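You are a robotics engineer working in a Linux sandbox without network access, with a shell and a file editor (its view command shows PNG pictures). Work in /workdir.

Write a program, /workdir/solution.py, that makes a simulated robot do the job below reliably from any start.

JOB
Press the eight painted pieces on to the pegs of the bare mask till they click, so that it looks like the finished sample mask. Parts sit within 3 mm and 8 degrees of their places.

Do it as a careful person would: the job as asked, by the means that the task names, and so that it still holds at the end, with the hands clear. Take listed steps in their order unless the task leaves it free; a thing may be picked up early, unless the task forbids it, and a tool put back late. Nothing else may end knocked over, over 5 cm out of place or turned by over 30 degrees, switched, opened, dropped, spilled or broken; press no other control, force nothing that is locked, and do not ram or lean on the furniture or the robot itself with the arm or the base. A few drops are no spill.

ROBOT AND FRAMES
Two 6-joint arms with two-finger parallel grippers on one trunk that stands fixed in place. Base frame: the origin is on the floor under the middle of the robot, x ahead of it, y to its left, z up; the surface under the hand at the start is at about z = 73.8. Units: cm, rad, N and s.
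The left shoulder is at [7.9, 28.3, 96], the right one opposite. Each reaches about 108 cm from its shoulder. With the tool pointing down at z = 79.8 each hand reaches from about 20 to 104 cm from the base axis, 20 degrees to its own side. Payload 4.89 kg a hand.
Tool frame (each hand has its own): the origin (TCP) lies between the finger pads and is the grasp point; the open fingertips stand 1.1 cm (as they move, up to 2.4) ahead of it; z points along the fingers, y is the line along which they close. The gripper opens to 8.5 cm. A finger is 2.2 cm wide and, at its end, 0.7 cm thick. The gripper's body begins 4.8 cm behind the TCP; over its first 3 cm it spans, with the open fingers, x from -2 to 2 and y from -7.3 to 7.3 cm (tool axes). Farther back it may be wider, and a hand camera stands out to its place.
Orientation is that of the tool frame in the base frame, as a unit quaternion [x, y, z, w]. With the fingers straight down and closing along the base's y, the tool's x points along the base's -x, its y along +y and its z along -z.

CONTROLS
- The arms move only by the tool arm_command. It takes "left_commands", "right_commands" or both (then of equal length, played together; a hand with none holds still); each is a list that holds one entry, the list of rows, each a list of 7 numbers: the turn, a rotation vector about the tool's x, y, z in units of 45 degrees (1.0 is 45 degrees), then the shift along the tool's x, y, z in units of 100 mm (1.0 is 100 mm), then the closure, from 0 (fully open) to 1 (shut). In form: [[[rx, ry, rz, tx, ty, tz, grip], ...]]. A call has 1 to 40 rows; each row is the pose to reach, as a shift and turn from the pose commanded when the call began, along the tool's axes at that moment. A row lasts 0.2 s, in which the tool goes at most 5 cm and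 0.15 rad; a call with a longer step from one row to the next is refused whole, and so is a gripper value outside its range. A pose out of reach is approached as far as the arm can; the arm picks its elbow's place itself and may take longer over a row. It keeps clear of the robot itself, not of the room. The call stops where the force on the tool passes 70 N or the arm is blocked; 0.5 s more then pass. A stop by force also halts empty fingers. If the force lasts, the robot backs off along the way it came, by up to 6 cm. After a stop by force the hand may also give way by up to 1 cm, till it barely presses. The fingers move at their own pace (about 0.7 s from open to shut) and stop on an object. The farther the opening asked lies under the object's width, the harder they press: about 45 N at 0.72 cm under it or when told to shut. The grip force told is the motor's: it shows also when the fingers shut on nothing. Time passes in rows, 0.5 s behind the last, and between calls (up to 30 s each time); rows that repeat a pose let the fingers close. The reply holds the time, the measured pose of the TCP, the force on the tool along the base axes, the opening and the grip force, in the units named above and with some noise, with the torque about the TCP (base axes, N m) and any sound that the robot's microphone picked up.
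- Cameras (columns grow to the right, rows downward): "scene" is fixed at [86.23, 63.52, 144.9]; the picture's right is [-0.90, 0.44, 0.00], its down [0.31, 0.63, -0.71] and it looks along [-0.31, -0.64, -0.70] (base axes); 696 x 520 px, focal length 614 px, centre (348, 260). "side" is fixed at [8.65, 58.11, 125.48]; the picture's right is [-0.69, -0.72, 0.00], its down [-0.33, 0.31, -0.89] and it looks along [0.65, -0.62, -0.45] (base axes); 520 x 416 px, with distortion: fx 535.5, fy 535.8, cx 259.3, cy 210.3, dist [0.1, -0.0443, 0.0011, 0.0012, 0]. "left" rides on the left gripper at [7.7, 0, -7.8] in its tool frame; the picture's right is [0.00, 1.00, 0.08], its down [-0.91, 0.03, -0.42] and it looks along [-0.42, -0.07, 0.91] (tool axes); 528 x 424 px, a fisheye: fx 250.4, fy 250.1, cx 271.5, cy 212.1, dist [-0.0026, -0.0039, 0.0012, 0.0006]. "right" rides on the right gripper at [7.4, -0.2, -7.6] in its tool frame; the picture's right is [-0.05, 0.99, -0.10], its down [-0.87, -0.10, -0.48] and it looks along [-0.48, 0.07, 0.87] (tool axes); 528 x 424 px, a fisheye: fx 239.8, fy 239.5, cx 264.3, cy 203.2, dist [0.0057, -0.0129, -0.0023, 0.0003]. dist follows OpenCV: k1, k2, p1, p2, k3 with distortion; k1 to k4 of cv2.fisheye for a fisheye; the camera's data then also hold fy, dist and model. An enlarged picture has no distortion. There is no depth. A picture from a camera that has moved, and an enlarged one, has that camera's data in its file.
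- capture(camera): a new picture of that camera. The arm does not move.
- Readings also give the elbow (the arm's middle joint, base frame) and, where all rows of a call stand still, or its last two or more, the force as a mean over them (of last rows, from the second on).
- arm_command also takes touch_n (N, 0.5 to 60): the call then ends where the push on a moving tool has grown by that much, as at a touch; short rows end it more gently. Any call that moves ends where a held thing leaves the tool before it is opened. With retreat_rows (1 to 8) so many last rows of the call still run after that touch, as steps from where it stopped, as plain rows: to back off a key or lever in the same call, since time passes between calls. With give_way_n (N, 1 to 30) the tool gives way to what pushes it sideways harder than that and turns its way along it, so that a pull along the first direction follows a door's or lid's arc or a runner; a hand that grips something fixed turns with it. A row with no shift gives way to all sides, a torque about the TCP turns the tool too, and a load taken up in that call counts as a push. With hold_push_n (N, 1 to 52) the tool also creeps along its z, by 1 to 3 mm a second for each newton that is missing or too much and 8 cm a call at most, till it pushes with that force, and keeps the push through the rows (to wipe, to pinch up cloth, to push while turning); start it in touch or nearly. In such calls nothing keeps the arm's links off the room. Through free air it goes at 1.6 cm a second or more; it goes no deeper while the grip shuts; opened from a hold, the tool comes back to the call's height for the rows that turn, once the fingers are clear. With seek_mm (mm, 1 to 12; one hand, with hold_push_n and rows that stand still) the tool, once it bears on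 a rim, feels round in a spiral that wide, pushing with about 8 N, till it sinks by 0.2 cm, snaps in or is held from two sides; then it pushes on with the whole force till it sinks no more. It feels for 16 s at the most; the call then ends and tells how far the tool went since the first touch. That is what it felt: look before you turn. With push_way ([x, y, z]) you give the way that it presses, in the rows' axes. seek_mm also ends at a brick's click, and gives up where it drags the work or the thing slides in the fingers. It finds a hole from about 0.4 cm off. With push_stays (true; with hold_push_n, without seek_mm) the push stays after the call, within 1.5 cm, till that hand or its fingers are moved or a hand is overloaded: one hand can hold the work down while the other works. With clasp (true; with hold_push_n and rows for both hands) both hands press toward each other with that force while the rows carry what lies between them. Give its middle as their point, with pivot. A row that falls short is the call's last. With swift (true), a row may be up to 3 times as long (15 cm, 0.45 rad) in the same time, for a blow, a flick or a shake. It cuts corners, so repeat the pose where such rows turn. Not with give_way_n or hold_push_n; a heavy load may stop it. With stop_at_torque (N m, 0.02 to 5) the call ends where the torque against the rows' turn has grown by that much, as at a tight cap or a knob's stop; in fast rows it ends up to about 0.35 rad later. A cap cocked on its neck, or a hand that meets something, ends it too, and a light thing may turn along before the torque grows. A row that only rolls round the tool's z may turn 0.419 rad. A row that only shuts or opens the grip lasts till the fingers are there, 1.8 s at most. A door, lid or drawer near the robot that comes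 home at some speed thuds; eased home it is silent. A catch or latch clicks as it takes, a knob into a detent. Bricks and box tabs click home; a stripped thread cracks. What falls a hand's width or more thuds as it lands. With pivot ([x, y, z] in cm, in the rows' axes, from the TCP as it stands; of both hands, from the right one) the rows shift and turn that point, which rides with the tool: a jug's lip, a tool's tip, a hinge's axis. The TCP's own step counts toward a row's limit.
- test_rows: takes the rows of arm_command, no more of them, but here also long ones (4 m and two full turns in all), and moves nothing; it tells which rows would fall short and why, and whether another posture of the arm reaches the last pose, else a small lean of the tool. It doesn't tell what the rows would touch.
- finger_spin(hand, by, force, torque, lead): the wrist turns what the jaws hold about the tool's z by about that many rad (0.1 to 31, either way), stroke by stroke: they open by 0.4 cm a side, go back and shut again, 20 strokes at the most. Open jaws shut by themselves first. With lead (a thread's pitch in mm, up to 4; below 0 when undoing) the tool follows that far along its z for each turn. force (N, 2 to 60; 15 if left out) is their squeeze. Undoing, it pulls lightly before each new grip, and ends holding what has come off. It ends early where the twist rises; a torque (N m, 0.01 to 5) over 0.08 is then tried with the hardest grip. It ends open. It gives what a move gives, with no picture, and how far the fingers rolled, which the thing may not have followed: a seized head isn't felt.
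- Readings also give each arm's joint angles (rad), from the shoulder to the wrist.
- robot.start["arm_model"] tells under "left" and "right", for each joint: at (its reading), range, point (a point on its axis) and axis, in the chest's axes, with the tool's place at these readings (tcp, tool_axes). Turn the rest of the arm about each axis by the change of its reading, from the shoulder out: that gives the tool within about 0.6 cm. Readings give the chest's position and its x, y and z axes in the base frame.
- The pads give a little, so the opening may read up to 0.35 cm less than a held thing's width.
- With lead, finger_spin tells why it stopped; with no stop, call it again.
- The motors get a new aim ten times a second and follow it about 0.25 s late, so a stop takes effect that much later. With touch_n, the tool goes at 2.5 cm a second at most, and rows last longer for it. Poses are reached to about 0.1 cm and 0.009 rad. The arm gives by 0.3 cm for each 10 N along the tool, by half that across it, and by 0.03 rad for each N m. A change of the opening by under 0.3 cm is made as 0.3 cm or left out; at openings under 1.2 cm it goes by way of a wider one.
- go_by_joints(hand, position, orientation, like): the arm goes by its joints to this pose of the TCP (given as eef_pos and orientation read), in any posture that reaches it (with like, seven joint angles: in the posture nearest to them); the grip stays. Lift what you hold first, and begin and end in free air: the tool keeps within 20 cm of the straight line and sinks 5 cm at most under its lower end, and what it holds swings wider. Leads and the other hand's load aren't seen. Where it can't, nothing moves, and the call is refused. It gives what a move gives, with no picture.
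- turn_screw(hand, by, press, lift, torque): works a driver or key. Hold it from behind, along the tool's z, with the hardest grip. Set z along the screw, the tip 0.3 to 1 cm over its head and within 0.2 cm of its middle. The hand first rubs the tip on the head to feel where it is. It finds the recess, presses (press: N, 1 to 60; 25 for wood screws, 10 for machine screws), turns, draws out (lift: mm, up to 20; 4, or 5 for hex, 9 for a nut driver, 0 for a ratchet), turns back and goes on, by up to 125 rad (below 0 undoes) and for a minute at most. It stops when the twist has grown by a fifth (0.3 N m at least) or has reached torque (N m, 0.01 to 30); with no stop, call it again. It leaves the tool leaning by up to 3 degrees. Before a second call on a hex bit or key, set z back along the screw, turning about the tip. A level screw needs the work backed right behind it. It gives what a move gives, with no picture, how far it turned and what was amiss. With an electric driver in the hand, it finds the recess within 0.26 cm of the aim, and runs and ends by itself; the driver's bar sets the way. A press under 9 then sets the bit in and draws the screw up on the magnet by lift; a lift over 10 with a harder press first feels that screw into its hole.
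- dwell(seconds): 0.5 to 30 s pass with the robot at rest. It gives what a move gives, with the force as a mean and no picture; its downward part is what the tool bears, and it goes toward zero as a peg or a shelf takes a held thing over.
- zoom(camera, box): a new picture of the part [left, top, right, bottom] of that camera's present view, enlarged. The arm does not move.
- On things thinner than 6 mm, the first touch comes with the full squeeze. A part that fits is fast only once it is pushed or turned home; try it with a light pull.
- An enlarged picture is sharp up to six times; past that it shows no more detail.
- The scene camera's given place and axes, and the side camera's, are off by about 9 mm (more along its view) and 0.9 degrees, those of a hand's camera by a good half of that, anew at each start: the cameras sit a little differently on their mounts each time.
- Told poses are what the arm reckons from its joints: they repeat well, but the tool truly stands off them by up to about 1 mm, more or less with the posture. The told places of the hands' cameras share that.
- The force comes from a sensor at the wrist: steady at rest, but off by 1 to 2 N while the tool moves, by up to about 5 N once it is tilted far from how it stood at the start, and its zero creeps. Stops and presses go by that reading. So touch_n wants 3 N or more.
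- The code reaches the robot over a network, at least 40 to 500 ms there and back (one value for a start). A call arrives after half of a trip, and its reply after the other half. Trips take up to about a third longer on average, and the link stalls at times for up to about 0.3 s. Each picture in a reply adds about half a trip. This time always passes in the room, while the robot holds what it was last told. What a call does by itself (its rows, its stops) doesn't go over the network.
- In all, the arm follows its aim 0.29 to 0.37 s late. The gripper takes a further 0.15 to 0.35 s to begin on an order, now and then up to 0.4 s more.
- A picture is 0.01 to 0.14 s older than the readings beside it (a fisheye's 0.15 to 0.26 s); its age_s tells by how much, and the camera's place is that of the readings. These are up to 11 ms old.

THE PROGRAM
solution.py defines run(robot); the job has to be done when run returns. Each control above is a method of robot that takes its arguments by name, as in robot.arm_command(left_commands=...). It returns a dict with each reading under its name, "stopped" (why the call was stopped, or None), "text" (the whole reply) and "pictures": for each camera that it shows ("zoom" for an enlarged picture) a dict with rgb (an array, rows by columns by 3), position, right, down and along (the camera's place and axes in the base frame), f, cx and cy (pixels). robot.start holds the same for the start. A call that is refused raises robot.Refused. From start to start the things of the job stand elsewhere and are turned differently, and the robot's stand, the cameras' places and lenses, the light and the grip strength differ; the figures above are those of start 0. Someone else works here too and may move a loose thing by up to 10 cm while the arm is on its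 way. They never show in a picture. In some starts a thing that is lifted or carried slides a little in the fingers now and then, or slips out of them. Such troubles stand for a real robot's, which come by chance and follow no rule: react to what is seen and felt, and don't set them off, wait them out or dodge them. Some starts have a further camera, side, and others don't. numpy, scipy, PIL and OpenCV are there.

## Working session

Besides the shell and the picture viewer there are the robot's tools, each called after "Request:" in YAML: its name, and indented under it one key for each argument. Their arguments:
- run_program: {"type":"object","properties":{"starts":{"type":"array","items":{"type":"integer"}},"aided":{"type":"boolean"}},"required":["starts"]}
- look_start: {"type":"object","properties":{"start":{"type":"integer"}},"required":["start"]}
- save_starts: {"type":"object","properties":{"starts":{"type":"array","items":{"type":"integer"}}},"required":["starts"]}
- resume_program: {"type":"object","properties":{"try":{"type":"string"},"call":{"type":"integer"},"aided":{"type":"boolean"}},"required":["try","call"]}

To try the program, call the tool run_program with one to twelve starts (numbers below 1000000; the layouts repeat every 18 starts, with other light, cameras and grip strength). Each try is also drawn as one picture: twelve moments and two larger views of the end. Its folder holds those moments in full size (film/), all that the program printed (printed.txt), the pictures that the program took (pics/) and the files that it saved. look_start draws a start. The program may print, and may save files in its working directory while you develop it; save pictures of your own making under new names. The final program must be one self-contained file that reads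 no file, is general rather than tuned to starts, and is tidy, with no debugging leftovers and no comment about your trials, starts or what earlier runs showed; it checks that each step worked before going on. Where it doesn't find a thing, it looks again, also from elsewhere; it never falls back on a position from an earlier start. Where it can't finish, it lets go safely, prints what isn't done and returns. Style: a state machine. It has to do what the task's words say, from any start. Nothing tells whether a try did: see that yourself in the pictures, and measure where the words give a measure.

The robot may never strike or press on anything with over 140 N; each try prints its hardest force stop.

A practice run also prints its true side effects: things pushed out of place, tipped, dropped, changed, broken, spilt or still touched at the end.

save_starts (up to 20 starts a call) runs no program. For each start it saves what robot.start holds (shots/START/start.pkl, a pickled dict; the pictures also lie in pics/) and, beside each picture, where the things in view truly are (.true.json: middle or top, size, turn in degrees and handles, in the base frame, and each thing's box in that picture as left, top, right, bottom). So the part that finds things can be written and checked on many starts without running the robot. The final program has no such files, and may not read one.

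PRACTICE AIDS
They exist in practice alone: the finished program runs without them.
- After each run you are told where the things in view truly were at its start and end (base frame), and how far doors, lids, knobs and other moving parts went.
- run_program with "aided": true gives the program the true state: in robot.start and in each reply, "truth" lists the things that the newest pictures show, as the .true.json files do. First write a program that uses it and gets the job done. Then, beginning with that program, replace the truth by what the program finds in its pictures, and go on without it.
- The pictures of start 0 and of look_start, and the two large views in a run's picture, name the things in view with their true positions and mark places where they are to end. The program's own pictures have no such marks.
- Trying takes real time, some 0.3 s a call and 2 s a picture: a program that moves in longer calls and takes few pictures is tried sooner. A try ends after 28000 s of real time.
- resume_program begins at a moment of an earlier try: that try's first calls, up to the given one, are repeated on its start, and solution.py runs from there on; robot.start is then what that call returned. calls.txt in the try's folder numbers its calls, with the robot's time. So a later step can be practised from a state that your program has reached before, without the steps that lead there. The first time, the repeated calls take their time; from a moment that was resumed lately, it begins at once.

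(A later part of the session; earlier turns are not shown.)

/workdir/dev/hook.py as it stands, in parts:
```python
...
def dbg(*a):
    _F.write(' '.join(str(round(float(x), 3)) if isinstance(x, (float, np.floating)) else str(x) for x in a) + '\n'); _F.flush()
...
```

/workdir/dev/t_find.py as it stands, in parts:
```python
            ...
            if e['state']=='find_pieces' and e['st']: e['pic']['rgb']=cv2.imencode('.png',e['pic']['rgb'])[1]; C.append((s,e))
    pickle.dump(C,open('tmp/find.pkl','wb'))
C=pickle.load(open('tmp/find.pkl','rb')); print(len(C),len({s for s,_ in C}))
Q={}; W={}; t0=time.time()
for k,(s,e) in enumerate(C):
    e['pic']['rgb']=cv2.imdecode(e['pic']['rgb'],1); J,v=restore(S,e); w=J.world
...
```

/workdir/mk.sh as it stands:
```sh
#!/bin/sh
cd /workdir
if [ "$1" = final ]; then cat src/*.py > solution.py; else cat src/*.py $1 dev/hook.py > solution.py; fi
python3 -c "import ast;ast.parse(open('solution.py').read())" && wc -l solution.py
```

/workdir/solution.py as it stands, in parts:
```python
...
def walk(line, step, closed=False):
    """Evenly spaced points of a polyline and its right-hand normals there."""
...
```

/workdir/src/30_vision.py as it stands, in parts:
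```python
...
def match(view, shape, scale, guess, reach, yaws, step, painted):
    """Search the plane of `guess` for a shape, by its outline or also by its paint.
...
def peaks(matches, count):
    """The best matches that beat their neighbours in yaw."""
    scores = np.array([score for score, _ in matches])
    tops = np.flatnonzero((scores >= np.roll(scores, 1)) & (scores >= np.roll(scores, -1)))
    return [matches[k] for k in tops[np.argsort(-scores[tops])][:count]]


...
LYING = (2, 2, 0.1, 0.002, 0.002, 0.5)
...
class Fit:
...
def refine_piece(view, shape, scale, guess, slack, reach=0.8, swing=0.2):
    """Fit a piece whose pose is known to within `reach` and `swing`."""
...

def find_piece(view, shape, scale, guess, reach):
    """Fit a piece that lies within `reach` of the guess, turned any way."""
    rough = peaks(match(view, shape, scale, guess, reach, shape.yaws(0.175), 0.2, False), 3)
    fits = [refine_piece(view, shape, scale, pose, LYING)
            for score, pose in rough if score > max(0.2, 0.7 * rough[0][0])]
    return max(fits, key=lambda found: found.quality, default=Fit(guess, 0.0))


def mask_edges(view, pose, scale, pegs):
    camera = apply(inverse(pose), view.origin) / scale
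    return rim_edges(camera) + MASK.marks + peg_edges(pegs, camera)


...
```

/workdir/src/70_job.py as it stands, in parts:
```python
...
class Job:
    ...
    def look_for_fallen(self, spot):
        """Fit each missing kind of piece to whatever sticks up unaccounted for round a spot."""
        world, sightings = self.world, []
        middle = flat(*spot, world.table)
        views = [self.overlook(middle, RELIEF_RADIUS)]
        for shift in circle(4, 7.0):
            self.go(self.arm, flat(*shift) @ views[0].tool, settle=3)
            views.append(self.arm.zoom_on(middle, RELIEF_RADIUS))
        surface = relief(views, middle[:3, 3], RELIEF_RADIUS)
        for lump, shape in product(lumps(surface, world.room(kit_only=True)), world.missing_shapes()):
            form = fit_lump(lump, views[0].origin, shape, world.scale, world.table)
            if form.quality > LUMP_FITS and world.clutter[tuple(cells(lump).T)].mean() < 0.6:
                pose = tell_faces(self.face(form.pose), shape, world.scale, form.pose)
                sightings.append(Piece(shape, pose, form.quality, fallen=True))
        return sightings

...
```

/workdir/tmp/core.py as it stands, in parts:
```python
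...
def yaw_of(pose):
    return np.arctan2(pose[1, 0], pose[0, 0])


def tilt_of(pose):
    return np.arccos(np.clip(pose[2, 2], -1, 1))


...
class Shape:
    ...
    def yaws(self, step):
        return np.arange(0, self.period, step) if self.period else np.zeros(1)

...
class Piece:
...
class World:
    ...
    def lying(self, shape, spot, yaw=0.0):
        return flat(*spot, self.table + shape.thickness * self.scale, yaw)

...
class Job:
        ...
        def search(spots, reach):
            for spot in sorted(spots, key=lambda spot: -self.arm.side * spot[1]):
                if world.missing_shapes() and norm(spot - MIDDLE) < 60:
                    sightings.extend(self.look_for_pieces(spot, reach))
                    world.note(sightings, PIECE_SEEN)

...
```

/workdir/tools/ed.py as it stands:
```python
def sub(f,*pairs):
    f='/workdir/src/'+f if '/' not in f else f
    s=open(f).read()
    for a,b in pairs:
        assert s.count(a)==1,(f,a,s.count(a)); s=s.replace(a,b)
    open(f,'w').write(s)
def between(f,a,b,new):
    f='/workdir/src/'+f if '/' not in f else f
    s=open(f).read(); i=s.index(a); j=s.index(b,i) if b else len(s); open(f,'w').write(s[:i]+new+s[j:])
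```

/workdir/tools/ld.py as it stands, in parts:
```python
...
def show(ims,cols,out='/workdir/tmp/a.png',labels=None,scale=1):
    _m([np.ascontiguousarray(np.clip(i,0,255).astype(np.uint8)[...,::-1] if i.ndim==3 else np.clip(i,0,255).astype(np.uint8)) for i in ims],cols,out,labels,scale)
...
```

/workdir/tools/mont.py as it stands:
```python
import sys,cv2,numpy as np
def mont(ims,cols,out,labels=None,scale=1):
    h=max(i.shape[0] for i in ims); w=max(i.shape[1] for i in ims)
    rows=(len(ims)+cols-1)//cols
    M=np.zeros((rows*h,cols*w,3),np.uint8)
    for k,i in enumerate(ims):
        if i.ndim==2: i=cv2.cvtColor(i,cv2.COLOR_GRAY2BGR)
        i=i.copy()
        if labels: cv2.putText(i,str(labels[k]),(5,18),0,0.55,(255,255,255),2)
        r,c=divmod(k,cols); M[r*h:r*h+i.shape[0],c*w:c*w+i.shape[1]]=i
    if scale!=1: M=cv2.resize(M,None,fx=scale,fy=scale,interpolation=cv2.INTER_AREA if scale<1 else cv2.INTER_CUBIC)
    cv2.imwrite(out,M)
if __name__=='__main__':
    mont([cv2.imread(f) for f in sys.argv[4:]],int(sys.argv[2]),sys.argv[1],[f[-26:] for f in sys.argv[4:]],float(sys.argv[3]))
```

View /workdir/tmp/a.png

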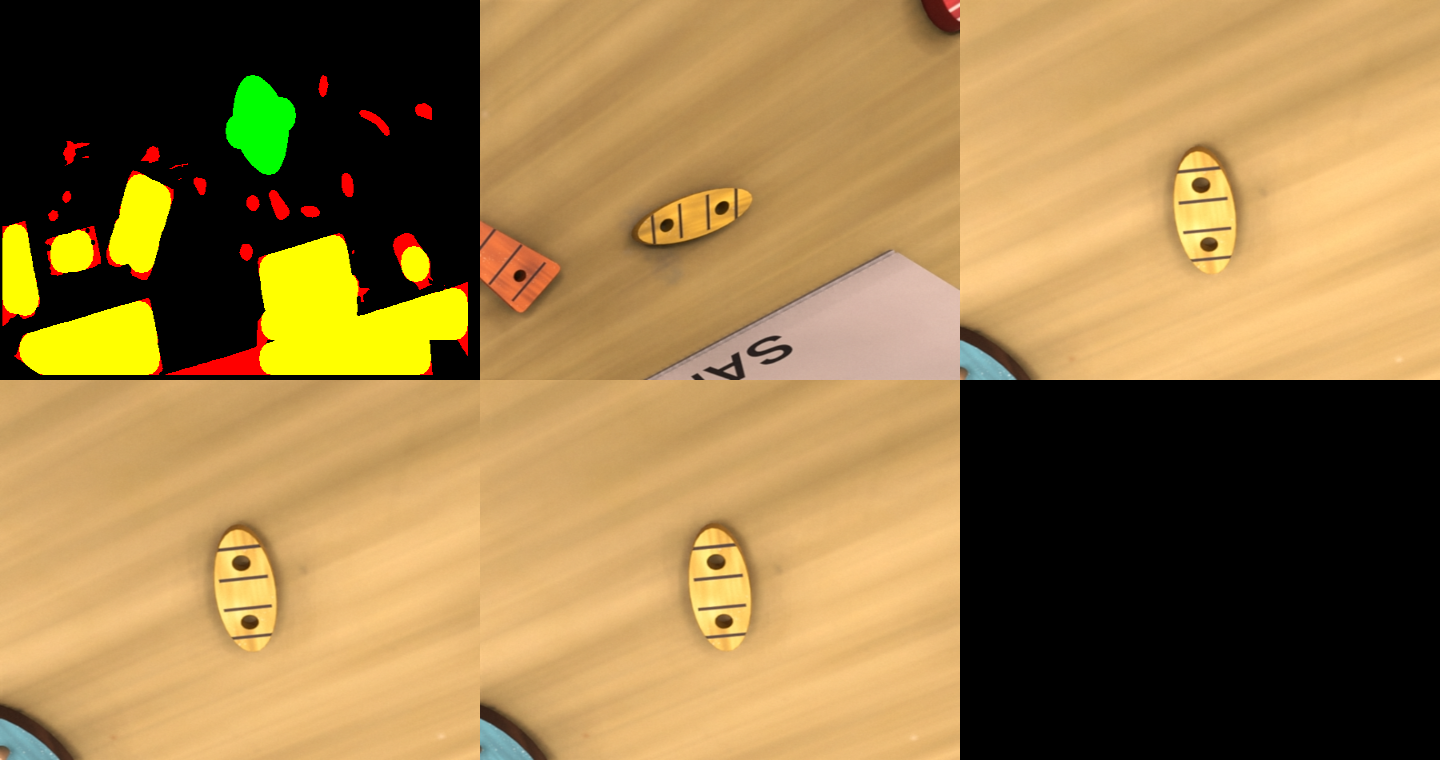

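```bash
cd /workdir && python3 - <<'E'
import sys; sys.path.insert(0,'tools')
from ed import *
between('30_vision.py','def find_piece(','def mask_edges(','''def find_piece(view, shape, scale, guess, reach):
    """Fit a piece that lies within `reach` of the guess, turned any way."""
    fits = [Fit(guess, 0.0)]
    for swing, step, painted in ((0.175, 0.2, False), (0.08, 0.12, True)):
        rough = peaks(match(view, shape, scale, guess, reach, shape.yaws(swing), step, painted), 3)
        fits += [refine_piece(view, shape, scale, pose, LYING)
                 for score, pose in rough if score > max(0.2, 0.8 * rough[0][0])]
    return max(fits, key=lambda found: found.quality)


''')
sub('70_job.py',('''                sightings.append(Piece(shape, pose, form.quality, fallen=True))
''','''                lying = world.lying(shape, pose[:2, 3], yaw_of(pose))
                fallen = tilt_of(pose) > 0.08 or pose[2, 3] > lying[2, 3] + 0.4
                sightings.append(Piece(shape, pose if fallen else lying, form.quality, fallen))
'''))
E
sed -i "s/pickle.dump(C,open('tmp\/find.pkl','wb'))/pickle.dump(C,open('tmp\/find.pkl','wb'))/; s/^for k,(s,e) in enumerate(C):/for k,(s,e) in enumerate(C):\n    if s%18==17: continue/" dev/t_find.py; timeout 570 python3 dev/t_find.py; python3 tools/rep.py n 26_113 0 999 500 | tail -22 | head -12
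```

```text
381 29
crest 34 median 0.87 [(0.74, 39.0, 184.0), (0.76, 111.0, 46.0), (0.78, 39.0, 194.0), (0.78, 93.0, 91.0), (0.79, 3.0, 226.0)]
eye 58 median 0.92 [(0.83, 93.0, 96.0), (0.84, 9.0, 303.0), (0.84, 13.0, 265.0), (0.84, 39.0, 188.0), (0.86, 7.0, 333.0)]
nose 30 median 0.955 [(0.82, 39.0, 187.0), (0.84, 111.0, 49.0), (0.9, 44.0, 155.0), (0.9, 113.0, 37.0), (0.91, 3.0, 219.0)]
ear 59 median 0.95 [(0.88, 112.0, 9.0), (0.89, 31.0, 211.0), (0.89, 39.0, 189.0), (0.9, 9.0, 302.0), (0.9, 93.0, 97.0)]
mouth 29 median 0.91 [(0.86, 39.0, 183.0), (0.88, 3.0, 215.0), (0.88, 31.0, 210.0), (0.9, 7.0, 331.0), (0.9, 9.0, 301.0)]
brow 30 median 0.88 [(0.76, 39.0, 190.0), (0.78, 111.0, 53.0), (0.8, 13.0, 263.0), (0.82, 3.0, 222.0), (0.84, 44.0, 154.0)]
50.2658748626709
66 CHOOSE nose | plan ear [81. -30.5] cost 0.185 right w 2.09 lean 0.0 spare 16.823 roll -1.557 direct
67 APPROACH ear | refine ear q 0.966 d [-0.03 0.07 0.04] [-0. -0. 0.]
68 GRASP ear
69 CARRY ear
70 ALIGN ear | track q 0.636 295 d [-0.05 -0.08 -0.03] [0.1 -0. 0.] | track q 0.757 128 d [-0.02 0.01 0.01] [0. 0. 0.] | refine ear q 0.914 d [-0. 0.03 0.19] [-0.1 -0.2 4.9]
71 SET_ON ear
72 INSPECT ear | track q 0.123 21 d [-0.03 0.21 -0.] [0. -0. -3.2] | refine ear q 0.862 d [-0.45 0.65 0.01] [0.1 -0.8 -2.3]
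73 FINAL_CHECK ear | findmask q 0.761 [76.74 -0.51 75.09] [0.1 0.1 -87.4] | refine eye q 0.849 d [-0.06 0.05 -0.13] [-0.1 1.9 0.] | refine eye q 0.892 d [-0.01 0. -0.01] [-0.1 -2.6 0.] | refine brow q 0.795 d [-0.03 0.01 -0.01] [0.5 -0.1 0.1] | refine crest q 0.775 d [-0.03 -0. 0.05] [0.9 -0.9 0.4] | refine mouth q 0.855 d [0. 0. 0.05] [0.3 0.3 0.3] | refine nose q 0.931 d [-0.01 0.01 0.01] [0. -0. 0.1] | refine ear q 0.948 d [0.05 0.02 0.02] [0.1 -0.3 0.2]
74 PRESS ear | #276 HEARD snap
75 INSPECT ear | track q 0.835 157 d [0.05 -0.19 0.07] [0. 0. 0.6] | refine ear q 0.897 d [0. 0.05 -0.13] [-0. -0.4 -0.5]
76 CHOOSE ear | plan ear [76.1 30.9] cost 0.376 left w 2.09 lean 0.0 spare 21.837 roll 0.9 direct
77 APPROACH ear | refine ear q 0.966 d [0.02 0.09 0.06] [-0. 0. -0.]
```

```bash
cd /workdir && python3 tools/rep.py c 26_113 70 72 2000 | sed 's/ | /\n   /g' | cut -c1-220;  python3 tools/rep.py c 26_113 74 74 2000 | sed 's/ | /\n   /g' | cut -c1-220
```

```text
70 ALIGN ear
   #251 capture right pic82
   track q 0.636 295 d [-0.05 -0.08 -0.03] [0.1 -0. 0.]
   #252 zoom right [180, 137, 367, 331] pic83
   track q 0.757 128 d [-0.02 0.01 0.01] [0. 0. 0.]
   refine ear q 0.914 d [-0. 0.03 0.19] [-0.1 -0.2 4.9]
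71 SET_ON ear
   #253 arm_c right t=528.2 [78.04, -9.42, 79.8] F [0.9, 0.6, 0.1] gap 2.08 44.4
   #254 arm_c right t=529.4 [78.01, -9.43, 79.14] F [0.9, 0.4, 0.3] gap 2.08 44.7
   #255 arm_c right t=531.8 [78.04, -9.43, 78.43] F [0.6, 0.4, 0.4] gap 2.08 44.7 {'touch_n': 5} TOUCH
   #256 arm_c right t=542.8 [77.32, -8.94, 77.62] F [-4.2, -4.4, 10.0] gap 2.08 44.8 {'hold_push_n': 8, 'push_way': [-0.0, -0.0, 1.0], 'seek_mm': 3}
   #257 arm_c right t=544.0 [77.37, -8.86, 77.71] F [0.5, -1.8, 0.6] gap 2.08 44.8
   #258 arm_c right t=545.4 [77.45, -8.8, 77.81] F [1.0, 0.2, -0.2] gap 2.77 0.1
   #259 arm_c right t=547.6 [77.43, -8.83, 82.8] F [0.8, 0.1, -0.3] gap 2.77 0.1
72 INSPECT ear
   #260 zoom right [173, 150, 358, 309] pic84
   track q 0.123 21 d [-0.03 0.21 -0.] [0. -0. -3.2]
   refine ear q 0.862 d [-0.45 0.65 0.01] [0.1 -0.8 -2.3]
74 PRESS ear
   #270 arm_c right t=558.2 [77.56, -8.93, 81.13] F [0.7, 0.3, 0.2] gap 0.0 36.4
   #271 arm_c right t=561.7 [77.57, -8.94, 78.87] F [0.0, 0.2, 1.2] gap 0.0 35.8 {'touch_n': 3} TOUCH
   #272 arm_c right t=564.1 [77.57, -8.93, 78.85] F [-3.2, -1.0, 12.3] gap 0.0 34.5 {'hold_push_n': 12, 'push_way': [-0.0, -0.0, 1.0]}
   #273 arm_c right t=566.5 [77.57, -8.93, 78.84] F [-6.1, -2.0, 22.0] gap 0.0 34.8 {'hold_push_n': 22, 'push_way': [-0.0, -0.0, 1.0]}
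   #274 arm_c right t=568.9 [77.55, -8.94, 78.83] F [-3.8, -0.8, 32.3] gap 0.0 34.5 {'hold_push_n': 31, 'push_way': [-0.0, -0.0, 1.0]}
   #275 arm_c right t=571.3 [77.53, -8.94, 78.82] F [-2.4, -1.9, 39.3] gap 0.0 34.8 {'hold_push_n': 39, 'push_way': [0.0, -0.0, 1.0]}
   #276 arm_c right t=573.8 [77.53, -8.93, 78.72] F [-4.3, -0.5, 45.2] gap 0.0 34.1 {'hold_push_n': 46, 'push_way': [0.0, 0.0, 1.0]} HEARD snap
   #277 arm_c right t=575.8 [77.63, -8.9, 78.74] F [0.0, -0.1, 0.5] gap 0.0 36.2
   #278 arm_c right t=577.0 [77.64, -8.88, 80.31] F [1.1, 0.5, -0.4] gap 0.0 35.9
   #279 arm_c right t=578.9 [77.6, -8.89, 82.8] F [0.3, 0.2, -0.2] gap 3.99 0.0
```

```bash
cd /workdir && for f in runs/01[1-9]_*/dbg.txt runs/02*/dbg.txt; do grep -B1 "seek_mm" $f | sed "s|^|$(echo $f | cut -d/ -f2) |" | cut -c1-120; done | grep -v -- "--$" | head -60; cat runs/01[1-9]_*/dbg.txt runs/02*/dbg.txt | grep -c "== SET_ON"
```

```text
012_start10    #71 arm_c right t=152.8 [80.98, -6.75, 79.74] F [0.4, 0.5, 1.2] gap 3.2 78.9 {'touch_n': 5}  TOUCH
012_start10    #72 arm_c right t=159.1 [80.69, -6.5, 78.61] F [1.0, 0.4, 1.4] gap 3.2 78.9 {'hold_push_n': 8, 'push_way'
012_start10    #94 arm_c right t=198.3 [81.22, -14.47, 79.72] F [0.8, 0.1, 0.8] gap 3.2 79.3 {'touch_n': 5}  TOUCH
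012_start10    #95 arm_c right t=202.6 [81.1, -14.22, 78.6] F [0.7, -0.5, 1.6] gap 3.2 79.1 {'hold_push_n': 8, 'push_way
012_start10    #117 arm_c right t=243.9 [85.26, -9.79, 79.78] F [0.4, 0.8, 0.7] gap 1.67 78.6 {'touch_n': 5}  TOUCH
012_start10    #118 arm_c right t=249.5 [85.0, -10.06, 78.75] F [0.0, 0.5, 0.7] gap 1.67 78.7 {'hold_push_n': 8, 'push_w
012_start10    #152 arm_c right t=329.9 [88.09, -9.56, 79.6] F [0.4, 0.3, 1.4] gap 4.39 77.0 {'touch_n': 5}  TOUCH
012_start10    #153 arm_c right t=336.0 [87.89, -9.83, 78.51] F [0.0, -0.3, 1.5] gap 4.39 76.6 {'hold_push_n': 8, 'push_
012_start10    #176 arm_c left t=387.3 [71.17, -11.15, 79.57] F [-0.4, -0.3, 0.4] gap 2.58 78.8 {'touch_n': 5}  TOUCH
012_start10    #177 arm_c left t=390.0 [71.22, -11.19, 78.67] F [-0.3, -0.4, 1.4] gap 2.58 78.7 {'hold_push_n': 8, 'push
012_start10    #199 arm_c left t=431.7 [77.28, -10.85, 79.75] F [-0.8, -0.4, 1.3] gap 2.65 78.6 {'touch_n': 5}  TOUCH
012_start10    #200 arm_c left t=437.0 [77.57, -10.7, 78.76] F [-0.7, -0.3, 1.9] gap 2.65 79.3 {'hold_push_n': 8, 'push_
012_start10    #225 arm_c left t=483.6 [78.72, -1.9, 79.78] F [-0.4, -0.5, 1.2] gap 2.21 78.3 {'touch_n': 5}  TOUCH
012_start10    #226 arm_c left t=488.3 [78.71, -1.66, 78.78] F [-0.4, -0.1, 1.3] gap 2.21 77.6 {'hold_push_n': 8, 'push_
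012_start10    #251 arm_c right t=541.8 [80.08, -19.38, 79.72] F [0.0, 0.8, 0.5] gap 2.21 78.5 {'touch_n': 5}  TOUCH
012_start10    #252 arm_c right t=547.9 [79.82, -19.22, 78.74] F [-0.3, 0.6, 0.8] gap 2.21 78.5 {'hold_push_n': 8, 'push
012_start9    #75 arm_c right t=176.1 [68.75, 1.81, 78.75] F [-0.2, 0.3, 0.4] gap 3.33 73.8 {'touch_n': 5}  TOUCH
012_start9    #76 arm_c right t=182.4 [68.51, 1.83, 77.61] F [-0.2, 1.1, 1.2] gap 3.33 73.4 {'hold_push_n': 8, 'push_way
012_start9    #99 arm_c left t=232.2 [66.82, 9.58, 78.89] F [-0.4, 0.9, 0.1] gap 3.28 71.1 {'touch_n': 5}  TOUCH
012_start9    #100 arm_c left t=237.2 [66.64, 9.67, 77.75] F [0.1, 0.0, 1.2] gap 3.28 70.7 {'hold_push_n': 8, 'push_way'
012_start9    #122 arm_c left t=283.1 [63.15, 4.57, 78.82] F [0.3, -0.1, 0.9] gap 1.73 73.8 {'touch_n': 5}  TOUCH
012_start9    #123 arm_c left t=287.8 [63.17, 4.78, 77.8] F [-0.4, 0.6, 2.1] gap 1.73 73.8 {'hold_push_n': 8, 'push_way'
012_start9    #147 arm_c right t=344.8 [60.23, 3.6, 78.54] F [-0.1, 0.4, 0.9] gap 4.51 72.8 {'touch_n': 5}  TOUCH
012_start9    #148 arm_c right t=350.8 [60.4, 3.78, 77.53] F [-0.9, -0.4, 1.3] gap 4.51 72.3 {'hold_push_n': 8, 'push_wa
012_start9    #171 arm_c right t=398.4 [77.08, 7.98, 78.86] F [-0.7, 0.0, 0.5] gap 2.69 74.4 {'touch_n': 5}  TOUCH
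012_start9    #172 arm_c right t=405.2 [76.81, 8.3, 77.71] F [0.3, 0.1, 0.8] gap 2.69 74.2 {'hold_push_n': 8, 'push_way'
012_start9    #197 arm_c left t=467.0 [70.67, 6.7, 78.77] F [0.1, 0.5, 1.0] gap 2.72 74.2 {'touch_n': 5}  TOUCH
012_start9    #198 arm_c left t=473.2 [70.37, 6.53, 77.63] F [0.8, -0.1, 1.3] gap 2.72 73.6 {'hold_push_n': 8, 'push_way
012_start9    #221 arm_c right t=524.5 [71.24, -2.91, 78.82] F [-0.1, -0.4, 0.4] gap 2.27 73.8 {'touch_n': 5}  TOUCH
012_start9    #222 arm_c right t=529.6 [71.14, -2.8, 77.69] F [-0.2, 0.5, 0.8] gap 2.27 73.0 {'hold_push_n': 8, 'push_wa
012_start9    #245 arm_c left t=577.7 [66.05, 14.91, 78.76] F [-0.1, 0.3, 1.1] gap 2.27 73.9 {'touch_n': 5}  TOUCH
012_start9    #246 arm_c left t=583.5 [66.27, 14.81, 77.75] F [-0.5, -0.1, 1.2] gap 2.27 74.2 {'hold_push_n': 8, 'push_w
013_start14    #186 arm_c left t=369.4 [70.7, 2.6, 78.34] F [-0.2, 0.2, -0.2] gap 6.16 73.3 {'touch_n': 5}  TOUCH
013_start14    #187 arm_c left t=371.6 [70.65, 2.6, 77.48] F [0.3, 0.5, 1.7] gap 6.16 73.2 {'hold_push_n': 8, 'push_way'
013_start15    #228 arm_c left t=447.0 [60.4, 12.09, 78.35] F [0.7, 0.7, -0.1] gap 6.45 46.7 {'touch_n': 5}  TOUCH
013_start15    #229 arm_c left t=449.1 [60.35, 12.07, 77.42] F [0.7, 1.3, 0.3] gap 6.45 46.2 {'hold_push_n': 8, 'push_wa
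013_start16    #162 arm_c left t=387.5 [67.48, 6.34, 80.17] F [0.6, -0.6, 0.9] gap 2.52 44.6 {'touch_n': 5}  TOUCH
013_start16    #163 arm_c left t=405.4 [67.37, 6.45, 79.01] F [-0.1, 0.0, -1.1] gap 2.52 44.4 {'hold_push_n': 8, 'push_w
014_start12    #197 arm_c left t=379.0 [55.0, 8.09, 78.7] F [0.0, -0.1, -0.1] gap 1.68 92.6 {'touch_n': 5}  TOUCH
014_start12    #198 arm_c left t=390.7 [54.95, 8.18, 77.73] F [0.5, 0.6, -2.0] gap 1.68 93.2 {'hold_push_n': 8, 'push_wa
014_start12    #378 arm_c right t=728.2 [63.14, 1.33, 78.92] F [0.8, 0.0, 0.8] gap 2.21 92.8 {'touch_n': 5}  TOUCH
014_start12    #379 arm_c right t=745.5 [63.19, 1.23, 78.69] F [1.5, 2.7, 5.3] gap 2.21 92.4 {'hold_push_n': 8, 'push_wa
014_start12    #386 arm_c right t=753.2 [63.15, 1.28, 78.69] F [1.1, 0.1, 0.2] gap 2.21 92.8 {'touch_n': 5}  TOUCH
014_start12    #387 arm_c right t=766.2 [63.04, 1.12, 77.71] F [1.8, 0.1, 1.8] gap 2.21 92.7 {'hold_push_n': 8, 'push_wa
014_start20    #419 arm_c left t=794.3 [55.47, 19.4, 79.42] F [-0.2, 0.2, 0.8] gap 2.81 36.3 {'touch_n': 5}  TOUCH
014_start20    #420 arm_c left t=811.7 [55.61, 19.39, 78.65] F [1.4, 0.1, 7.4] gap 2.59 36.7 {'hold_push_n': 8, 'push_wa
014_start20    #589 arm_c left t=1131.7 [49.82, 11.61, 79.44] F [-0.8, 1.0, 0.5] gap 2.38 36.6 {'touch_n': 5}  TOUCH
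014_start20    #590 arm_c left t=1149.1 [49.49, 11.69, 79.29] F [-0.1, -0.4, 8.5] gap 2.38 36.9 {'hold_push_n': 8, 'push
014_start20    #597 arm_c left t=1156.8 [49.84, 11.62, 79.32] F [-0.8, 1.0, 1.0] gap 2.38 36.8 {'touch_n': 5}  TOUCH
014_start20    #598 arm_c left t=1174.3 [49.62, 11.45, 79.34] F [-0.1, -3.1, 9.4] gap 2.38 36.8 {'hold_push_n': 8, 'push
014_start20    #605 arm_c left t=1182.5 [49.9, 11.51, 79.36] F [-0.4, 0.5, 1.4] gap 2.38 37.0 {'touch_n': 5}  TOUCH
014_start20    #606 arm_c left t=1200.0 [49.66, 11.4, 79.31] F [0.9, -0.6, 10.3] gap 2.38 36.7 {'hold_push_n': 8, 'push_
014_start20    #613 arm_c left t=1208.3 [49.91, 11.51, 79.35] F [-0.5, 0.3, 2.0] gap 2.38 36.7 {'touch_n': 5}  TOUCH
014_start20    #614 arm_c left t=1225.7 [49.68, 11.4, 79.31] F [0.6, -1.2, 9.7] gap 2.38 36.5 {'hold_push_n': 8, 'push_w
014_start20    #633 arm_c left t=1262.2 [49.73, 11.71, 79.46] F [-0.1, 0.6, 0.9] gap 2.38 36.5 {'touch_n': 5}  TOUCH
014_start20    #634 arm_c left t=1277.8 [49.76, 11.78, 78.66] F [-0.1, 0.5, 1.8] gap 2.3 36.6 {'hold_push_n': 8, 'push_w
014_start20    #884 arm_c left t=1777.9 [55.62, 19.3, 78.76] F [-0.3, 0.2, 1.8] gap 7.06 36.7 {'touch_n': 5}  TOUCH
014_start20    #885 arm_c left t=1795.3 [55.29, 19.35, 78.6] F [-0.3, -2.3, 8.7] gap 7.06 36.7 {'hold_push_n': 8, 'push_
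014_start20    #892 arm_c left t=1803.3 [55.55, 19.38, 78.65] F [-0.5, 0.2, 1.1] gap 7.06 36.6 {'touch_n': 5}  TOUCH
014_start20    #893 arm_c left t=1820.7 [55.26, 19.29, 78.6] F [-0.7, -1.7, 8.9] gap 7.06 36.4 {'hold_push_n': 8, 'push_
340
```

```bash
cd /workdir && rm -f runs/00[2-9]_*/log.pkl && ./mk.sh && cat > tools/chk.py <<'E'
"""Check pasted end lists: not used automatically; the hook's own final view is used instead."""
E
rm tools/chk.py; df -h /workdir | tail -1
```

```text
1875 solution.py
/dev/vda        252G  2.7G   79G   4% /
```

Request:
run_program:
  starts: [112,114,115,116,117,118,119,120]

```text
start 112: the program ran to its end; ended at 500 s after 260 calls; force stops 0; side effects: none; picture: runs/028_start112/film.png
truly, at the start (base frame, cm): bare mask middle [61.1, 11.3, 74.8], turned 107.0 degrees; mask nose middle [81.0, 16.8, 74.3], turned 123.0 degrees; mask eye middle [80.7, 8.9, 74.0], turned -98.0 degrees; mask eye middle [93.0, 6.9, 74.0], turned 128.0 degrees; mask brow middle [60.3, 47.4, 74.0], turned 58.0 degrees; mask mouth middle [76.2, 38.6, 74.0], turned 12.0 degrees; mask ear middle [82.9, 26.9, 74.0], turned -4.0 degrees; mask ear middle [51.5, 31.1, 74.0], turned 83.0 degrees; mask crest middle [76.1, -7.2, 74.0], turned 35.0 degrees; green paint bottle middle [57.5, 61.7, 78.3], turned -128.0 degrees; brown paint bottle middle [68.3, -22.5, 78.3], turned 175.0 degrees; green tag middle [81.3, -20.1, 75.2], turned -21.0 degrees; orange tag middle [78.4, -27.9, 75.2], turned -21.0 degrees
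truly, at the end (base frame, cm): bare mask middle [61.0, 11.3, 74.8], turned 107.0 degrees; mask nose middle [62.2, 11.6, 76.1], turned 107.0 degrees; mask eye middle [57.9, 14.5, 75.8], turned -96.0 degrees; mask eye middle [60.2, 6.8, 75.8], turned 130.0 degrees; mask brow middle [55.4, 9.6, 75.8], turned 107.0 degrees; mask mouth middle [68.4, 13.6, 75.8], turned -73.0 degrees; mask ear middle [57.9, 19.8, 75.8], turned -73.0 degrees; mask ear middle [63.2, 2.5, 75.8], turned 107.0 degrees; mask crest middle [51.3, 8.3, 75.8], turned 107.0 degrees; green paint bottle middle [57.5, 61.7, 78.3], turned -128.0 degrees
All eight pieces are pressed home.

start 114: the program ran to its end; ended at 550 s after 290 calls; force stops 0; side effects: none; picture: runs/028_start114/film.png
truly, at the start (base frame, cm): bare mask middle [78.9, 5.3, 75.0], turned -83.0 degrees; mask nose middle [93.2, 26.9, 74.5], turned 85.0 degrees; mask eye middle [76.8, -29.2, 74.2], turned 57.0 degrees; mask eye middle [81.2, -13.1, 74.2], turned 91.0 degrees; mask brow middle [73.0, 39.7, 74.2], turned -59.0 degrees; mask mouth middle [53.7, -13.9, 74.2], turned 125.0 degrees; mask ear middle [80.3, 25.3, 74.2], turned -152.0 degrees; mask ear middle [69.1, 28.3, 74.2], turned 145.0 degrees; mask crest middle [54.6, 5.7, 74.2], turned -170.0 degrees; brown paint bottle middle [61.9, -22.8, 78.6], turned -178.0 degrees; green tag middle [72.0, -40.2, 75.4], turned 22.0 degrees; ink cube middle [54.3, 65.1, 74.6], turned -152.0 degrees
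truly, at the end (base frame, cm): bare mask middle [79.0, 5.2, 75.0], turned -83.0 degrees; mask nose middle [78.0, 5.1, 76.1], turned -82.0 degrees; mask eye middle [81.4, 1.9, 75.8], turned 109.0 degrees; mask eye middle [80.4, 9.0, 75.8], turned 113.0 degrees; mask brow middle [84.3, 5.9, 75.8], turned -83.0 degrees; mask mouth middle [72.2, 4.3, 75.8], turned -83.0 degrees; mask ear middle [80.6, -2.8, 75.8], turned -83.0 degrees; mask ear middle [78.5, 13.4, 75.8], turned 97.0 degrees; mask crest middle [88.1, 6.4, 75.8], turned -83.0 degrees; ink cube middle [54.3, 65.1, 74.6], turned -152.0 degrees; thumb nut middle [64.9, -52.5, 74.3], turned -131.0 degrees; brown paint bottle middle [61.9, -22.8, 78.6], turned -178.0 degrees
All eight pieces are pressed home.

start 115: the program ran to its end; ended at 644 s after 298 calls; force stops 0; side effects: none; picture: runs/028_start115/film.png
truly, at the start (base frame, cm): bare mask middle [78.8, 5.2, 76.3], turned -73.0 degrees; mask nose middle [72.0, -27.9, 75.8], turned -96.0 degrees; mask eye middle [91.4, -10.8, 75.5], turned 103.0 degrees; mask eye middle [81.4, 37.2, 75.5], turned -89.0 degrees; mask brow middle [78.3, -21.1, 75.5], turned 19.0 degrees; mask mouth middle [62.8, 28.4, 75.5], turned -12.0 degrees; mask ear middle [55.4, 4.2, 75.5], turned 138.0 degrees; mask ear middle [81.3, 20.1, 75.5], turned 125.0 degrees; mask crest middle [74.2, 30.3, 75.5], turned 47.0 degrees; washi tape middle [51.1, 65.8, 76.0], turned -80.0 degrees
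truly, at the end (base frame, cm): bare mask middle [78.8, 5.2, 76.3], turned -73.0 degrees; mask nose middle [77.7, 4.9, 77.5], turned -72.0 degrees; mask eye middle [81.8, 2.1, 77.2], turned 90.0 degrees; mask eye middle [79.6, 9.5, 77.2], turned -57.0 degrees; mask brow middle [84.2, 6.9, 77.2], turned -73.0 degrees; mask mouth middle [71.7, 3.1, 77.2], turned -73.0 degrees; mask ear middle [81.8, -2.9, 77.2], turned 107.0 degrees; mask ear middle [76.7, 13.7, 77.2], turned 107.0 degrees; mask crest middle [88.1, 8.1, 77.2], turned -73.0 degrees; washi tape middle [51.1, 65.8, 76.0], turned -80.0 degrees; ink cube middle [35.3, 66.9, 75.9], turned -124.0 degrees
carry was cut short: stopped in row 7 (right hand): the held thing left the tool; the commanded pose is now the measured one
All eight pieces are pressed home.

start 116: the program ran to its end; ended at 596 s after 258 calls; force stops 0; side effects: none; picture: runs/028_start116/film.png
truly, at the start (base frame, cm): bare mask middle [65.9, 1.0, 74.5], turned 102.0 degrees; mask nose middle [90.2, -6.9, 74.0], turned -57.0 degrees; mask eye middle [88.5, -16.4, 73.7], turned 169.0 degrees; mask eye middle [105.7, 14.4, 73.7], turned 90.0 degrees; mask brow middle [82.3, -7.8, 73.7], turned -100.0 degrees; mask mouth middle [76.5, 20.4, 73.7], turned 119.0 degrees; mask ear middle [88.6, 9.6, 73.7], turned -45.0 degrees; mask ear middle [72.0, -22.1, 73.7], turned -128.0 degrees; mask crest middle [56.1, -23.3, 73.7], turned 35.0 degrees; glue bottle middle [84.0, -37.6, 81.8], turned -67.0 degrees; red tag middle [71.6, -49.8, 74.9], turned 1.0 degrees; green tag middle [57.9, -50.1, 74.9], turned 1.0 degrees; drying board middle [64.9, -54.2, 74.0], turned -89.0 degrees; brown paint bottle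 middle [83.0, 38.6, 78.0], turned -151.0 degrees; blue tag middle [71.9, -58.4, 74.9], turned -179.0 degrees; orange tag middle [58.1, -58.7, 74.9], turned 1.0 degrees
truly, at the end (base frame, cm): bare mask middle [66.0, 1.0, 74.5], turned 102.0 degrees; mask nose middle [67.2, 1.3, 75.8], turned 102.0 degrees; mask eye middle [64.8, -3.5, 75.5], turned -164.0 degrees; mask eye middle [63.0, 4.6, 75.5], turned -151.0 degrees; mask brow middle [60.1, -0.3, 75.5], turned 102.0 degrees; mask mouth middle [73.7, 2.7, 75.5], turned 102.0 degrees; mask ear middle [67.5, -8.2, 75.5], turned -78.0 degrees; mask ear middle [63.4, 10.0, 75.5], turned -77.0 degrees; mask crest middle [55.8, -1.2, 75.5], turned 103.0 degrees; green tag middle [57.9, -50.1, 74.9], turned 1.0 degrees; orange tag middle [58.1, -58.7, 74.9], turned 1.0 degrees; ink cube middle [62.2, 61.2, 74.0], turned -161.0 degrees; drying board middle [64.9, -54.2, 74.0], turned -89.0 degrees
All eight pieces are pressed home.

start 117: the program ran to its end; ended at 795 s after 390 calls; force stops 0; side effects: none; picture: runs/028_start117/film.png
truly, at the start (base frame, cm): bare mask middle [69.5, 6.2, 74.8], turned 105.0 degrees; mask nose middle [74.4, -11.7, 74.2], turned -71.0 degrees; mask eye middle [89.6, -12.7, 73.9], turned 10.0 degrees; mask eye middle [63.1, 33.2, 73.9], turned 122.0 degrees; mask brow middle [77.8, 31.4, 73.9], turned -28.0 degrees; mask mouth middle [92.6, -25.2, 73.9], turned -7.0 degrees; mask ear middle [58.3, 23.5, 73.9], turned -80.0 degrees; mask ear middle [69.2, -18.6, 73.9], turned 167.0 degrees; mask crest middle [41.1, 30.0, 73.9], turned 150.0 degrees; glue bottle middle [81.8, 50.5, 82.0], turned -65.0 degrees; brown paint bottle middle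 [44.1, 48.6, 78.2], turned -29.0 degrees; red tag middle [79.5, -33.9, 75.1], turned 37.0 degrees; sample mask middle [99.7, 11.0, 88.1], turned -82.0 degrees; green tag middle [68.7, -42.1, 75.1], turned 37.0 degrees; drying board middle [76.7, -41.4, 74.2], turned -53.0 degrees
truly, at the end (base frame, cm): bare mask middle [69.2, 6.5, 74.8], turned 104.0 degrees; mask nose middle [70.4, 6.8, 76.0], turned 104.0 degrees; mask eye middle [68.1, 2.1, 75.7], turned 39.0 degrees; mask eye middle [66.2, 10.0, 75.7], turned 107.0 degrees; mask brow middle [63.4, 5.1, 75.7], turned 104.0 degrees; mask mouth middle [76.8, 8.4, 75.7], turned 104.0 degrees; mask ear middle [70.9, -2.5, 75.7], turned -76.0 degrees; mask ear middle [66.5, 15.3, 75.7], turned 104.0 degrees; mask crest middle [59.2, 4.1, 75.7], turned 104.0 degrees; brown paint bottle middle [44.1, 48.6, 78.2], turned -29.0 degrees; ink cube middle [37.4, 65.5, 74.2], turned 131.0 degrees; washi tape middle [44.7, 69.6, 74.3], turned -50.0 degrees; green tag middle [68.7, -42.1, 75.1], turned 37.0 degrees
carry was cut short: stopped in row 9 (left hand): the held thing left the tool; the commanded pose is now the measured one
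carry was cut short: stopped in row 21 (right hand): the held thing left the tool; the commanded pose is now the measured one
All eight pieces are pressed home.

start 118: the program ran to its end; ended at 549 s after 262 calls; force stops 0; side effects: none; picture: runs/028_start118/film.png
truly, at the start (base frame, cm): bare mask middle [79.0, -10.7, 75.7], turned -86.0 degrees; mask nose middle [75.1, 8.6, 75.1], turned 174.0 degrees; mask eye middle [67.5, 8.9, 74.8], turned -48.0 degrees; mask eye middle [69.4, -28.5, 74.8], turned -131.0 degrees; mask brow middle [73.4, -41.5, 74.8], turned -133.0 degrees; mask mouth middle [69.6, 16.1, 74.8], turned 49.0 degrees; mask ear middle [87.0, 10.6, 74.8], turned -74.0 degrees; mask ear middle [51.1, -22.4, 74.8], turned -144.0 degrees; mask crest middle [88.4, -27.8, 74.8], turned 126.0 degrees; green tag middle [65.8, -53.2, 76.0], turned -13.0 degrees; orange tag middle [64.0, -61.2, 76.0], turned -13.0 degrees; drying board middle [71.3, -58.6, 75.1], turned -103.0 degrees; red tag middle [78.5, -56.0, 76.0], turned -13.0 degrees; thumb nut middle [54.9, -68.1, 74.9], turned -92.0 degrees; blue tag middle [76.7, -64.0, 76.0], turned 167.0 degrees
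truly, at the end (base frame, cm): bare mask middle [79.0, -10.7, 75.7], turned -87.0 degrees; mask nose middle [77.8, -10.8, 76.9], turned -86.0 degrees; mask eye middle [81.3, -14.5, 76.6], turned -104.0 degrees; mask eye middle [80.8, -6.7, 76.6], turned -97.0 degrees; mask brow middle [84.8, -10.4, 76.6], turned -87.0 degrees; mask mouth middle [71.5, -11.2, 76.6], turned -87.0 degrees; mask ear middle [79.0, -1.8, 76.6], turned -86.0 degrees; mask ear middle [80.1, -19.6, 76.6], turned -87.0 degrees; mask crest middle [89.0, -10.1, 76.6], turned -87.0 degrees; green tag middle [65.8, -53.2, 76.0], turned -13.0 degrees; ink cube middle [64.2, 55.1, 75.2], turned -148.0 degrees; orange tag middle [64.0, -61.2, 76.0], turned -13.0 degrees; thumb nut middle [54.9, -68.1, 74.9], turned -92.0 degrees
truly, parts that move: kit box right lid wing turns from 90 (shut) to 0 (open) degrees: 0 at the start, 0 to 0 on the way, 0 at the end; kit box right back ear turns from 90 (shut) to 0 (open) degrees: 0 at the start, 0 to 0 on the way, 0 at the end
All eight pieces are pressed home.

start 119: the program ran to its end; ended at 568 s after 263 calls; force stops 0; side effects: none; picture: runs/028_start119/film.png
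truly, at the start (base frame, cm): bare mask middle [57.7, 13.3, 75.7], turned -60.0 degrees; mask nose middle [76.7, 19.5, 75.2], turned 121.0 degrees; mask eye middle [83.2, 5.4, 75.0], turned 96.0 degrees; mask eye middle [90.4, 37.1, 75.0], turned -74.0 degrees; mask brow middle [60.1, -6.9, 75.0], turned 69.0 degrees; mask mouth middle [68.7, 39.2, 75.0], turned -86.0 degrees; mask ear middle [78.5, 29.7, 75.0], turned -27.0 degrees; mask ear middle [91.0, 42.8, 75.0], turned 41.0 degrees; mask crest middle [72.4, -4.8, 75.0], turned 90.0 degrees; green tag middle [69.0, -24.1, 76.3], turned 15.0 degrees; orange tag middle [71.2, -32.6, 76.3], turned 15.0 degrees; brown paint bottle middle [77.4, 42.4, 79.3], turned 33.0 degrees; drying board middle [76.9, -26.6, 75.3], turned -75.0 degrees; red tag middle [82.5, -20.6, 76.3], turned 15.0 degrees; blue tag middle [84.7, -29.1, 76.3], turned -165.0 degrees; thumb nut middle [72.1, -43.4, 75.0], turned -125.0 degrees
truly, at the end (base frame, cm): 
All eight pieces are pressed home.

start 120: the program ran to its end; ended at 596 s after 304 calls; force stops 0; side effects: none; picture: runs/028_start120/film.png
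truly, at the start (base frame, cm): bare mask middle [60.9, 9.9, 74.9], turned 107.0 degrees; mask nose middle [74.0, -5.4, 74.4], turned 46.0 degrees; mask eye middle [97.1, -11.6, 74.1], turned -177.0 degrees; mask eye middle [84.2, 12.9, 74.1], turned -42.0 degrees; mask brow middle [43.0, 39.8, 74.1], turned -22.0 degrees; mask mouth middle [76.4, 32.6, 74.1], turned 28.0 degrees; mask ear middle [72.8, -12.9, 74.1], turned -98.0 degrees; mask ear middle [67.7, -19.5, 74.1], turned -94.0 degrees; mask crest middle [80.1, -0.1, 74.1], turned 70.0 degrees; green tag middle [65.2, -28.4, 75.2], turned 5.0 degrees; red tag middle [78.3, -27.4, 75.2], turned 5.0 degrees; drying board middle [72.1, -32.0, 74.3], turned -85.0 degrees; orange tag middle [65.9, -36.6, 75.2], turned 5.0 degrees; blue tag middle [78.9, -35.6, 75.2], turned -175.0 degrees; brown paint bottle middle [90.8, -23.4, 78.4], turned 98.0 degrees; thumb nut middle [66.6, -46.6, 74.1], turned -122.0 degrees
truly, at the end (base frame, cm): bare mask middle [60.8, 9.8, 74.9], turned 107.0 degrees; mask nose middle [61.9, 10.2, 76.1], turned 107.0 degrees; mask eye middle [60.0, 5.5, 75.8], turned 5.0 degrees; mask eye middle [57.7, 13.0, 75.8], turned -55.0 degrees; mask brow middle [55.3, 8.2, 75.8], turned 107.0 degrees; mask mouth middle [67.9, 12.0, 75.8], turned -73.0 degrees; mask ear middle [62.9, 1.3, 75.8], turned -73.0 degrees; mask ear middle [57.8, 18.1, 75.8], turned -74.0 degrees; mask crest middle [51.4, 7.0, 75.8], turned 107.0 degrees; orange tag middle [65.9, -36.6, 75.2], turned 5.0 degrees; thumb nut middle [66.6, -46.6, 74.1], turned -122.0 degrees; green tag middle [65.2, -28.4, 75.2], turned 5.0 degrees
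All eight pieces are pressed home.
```

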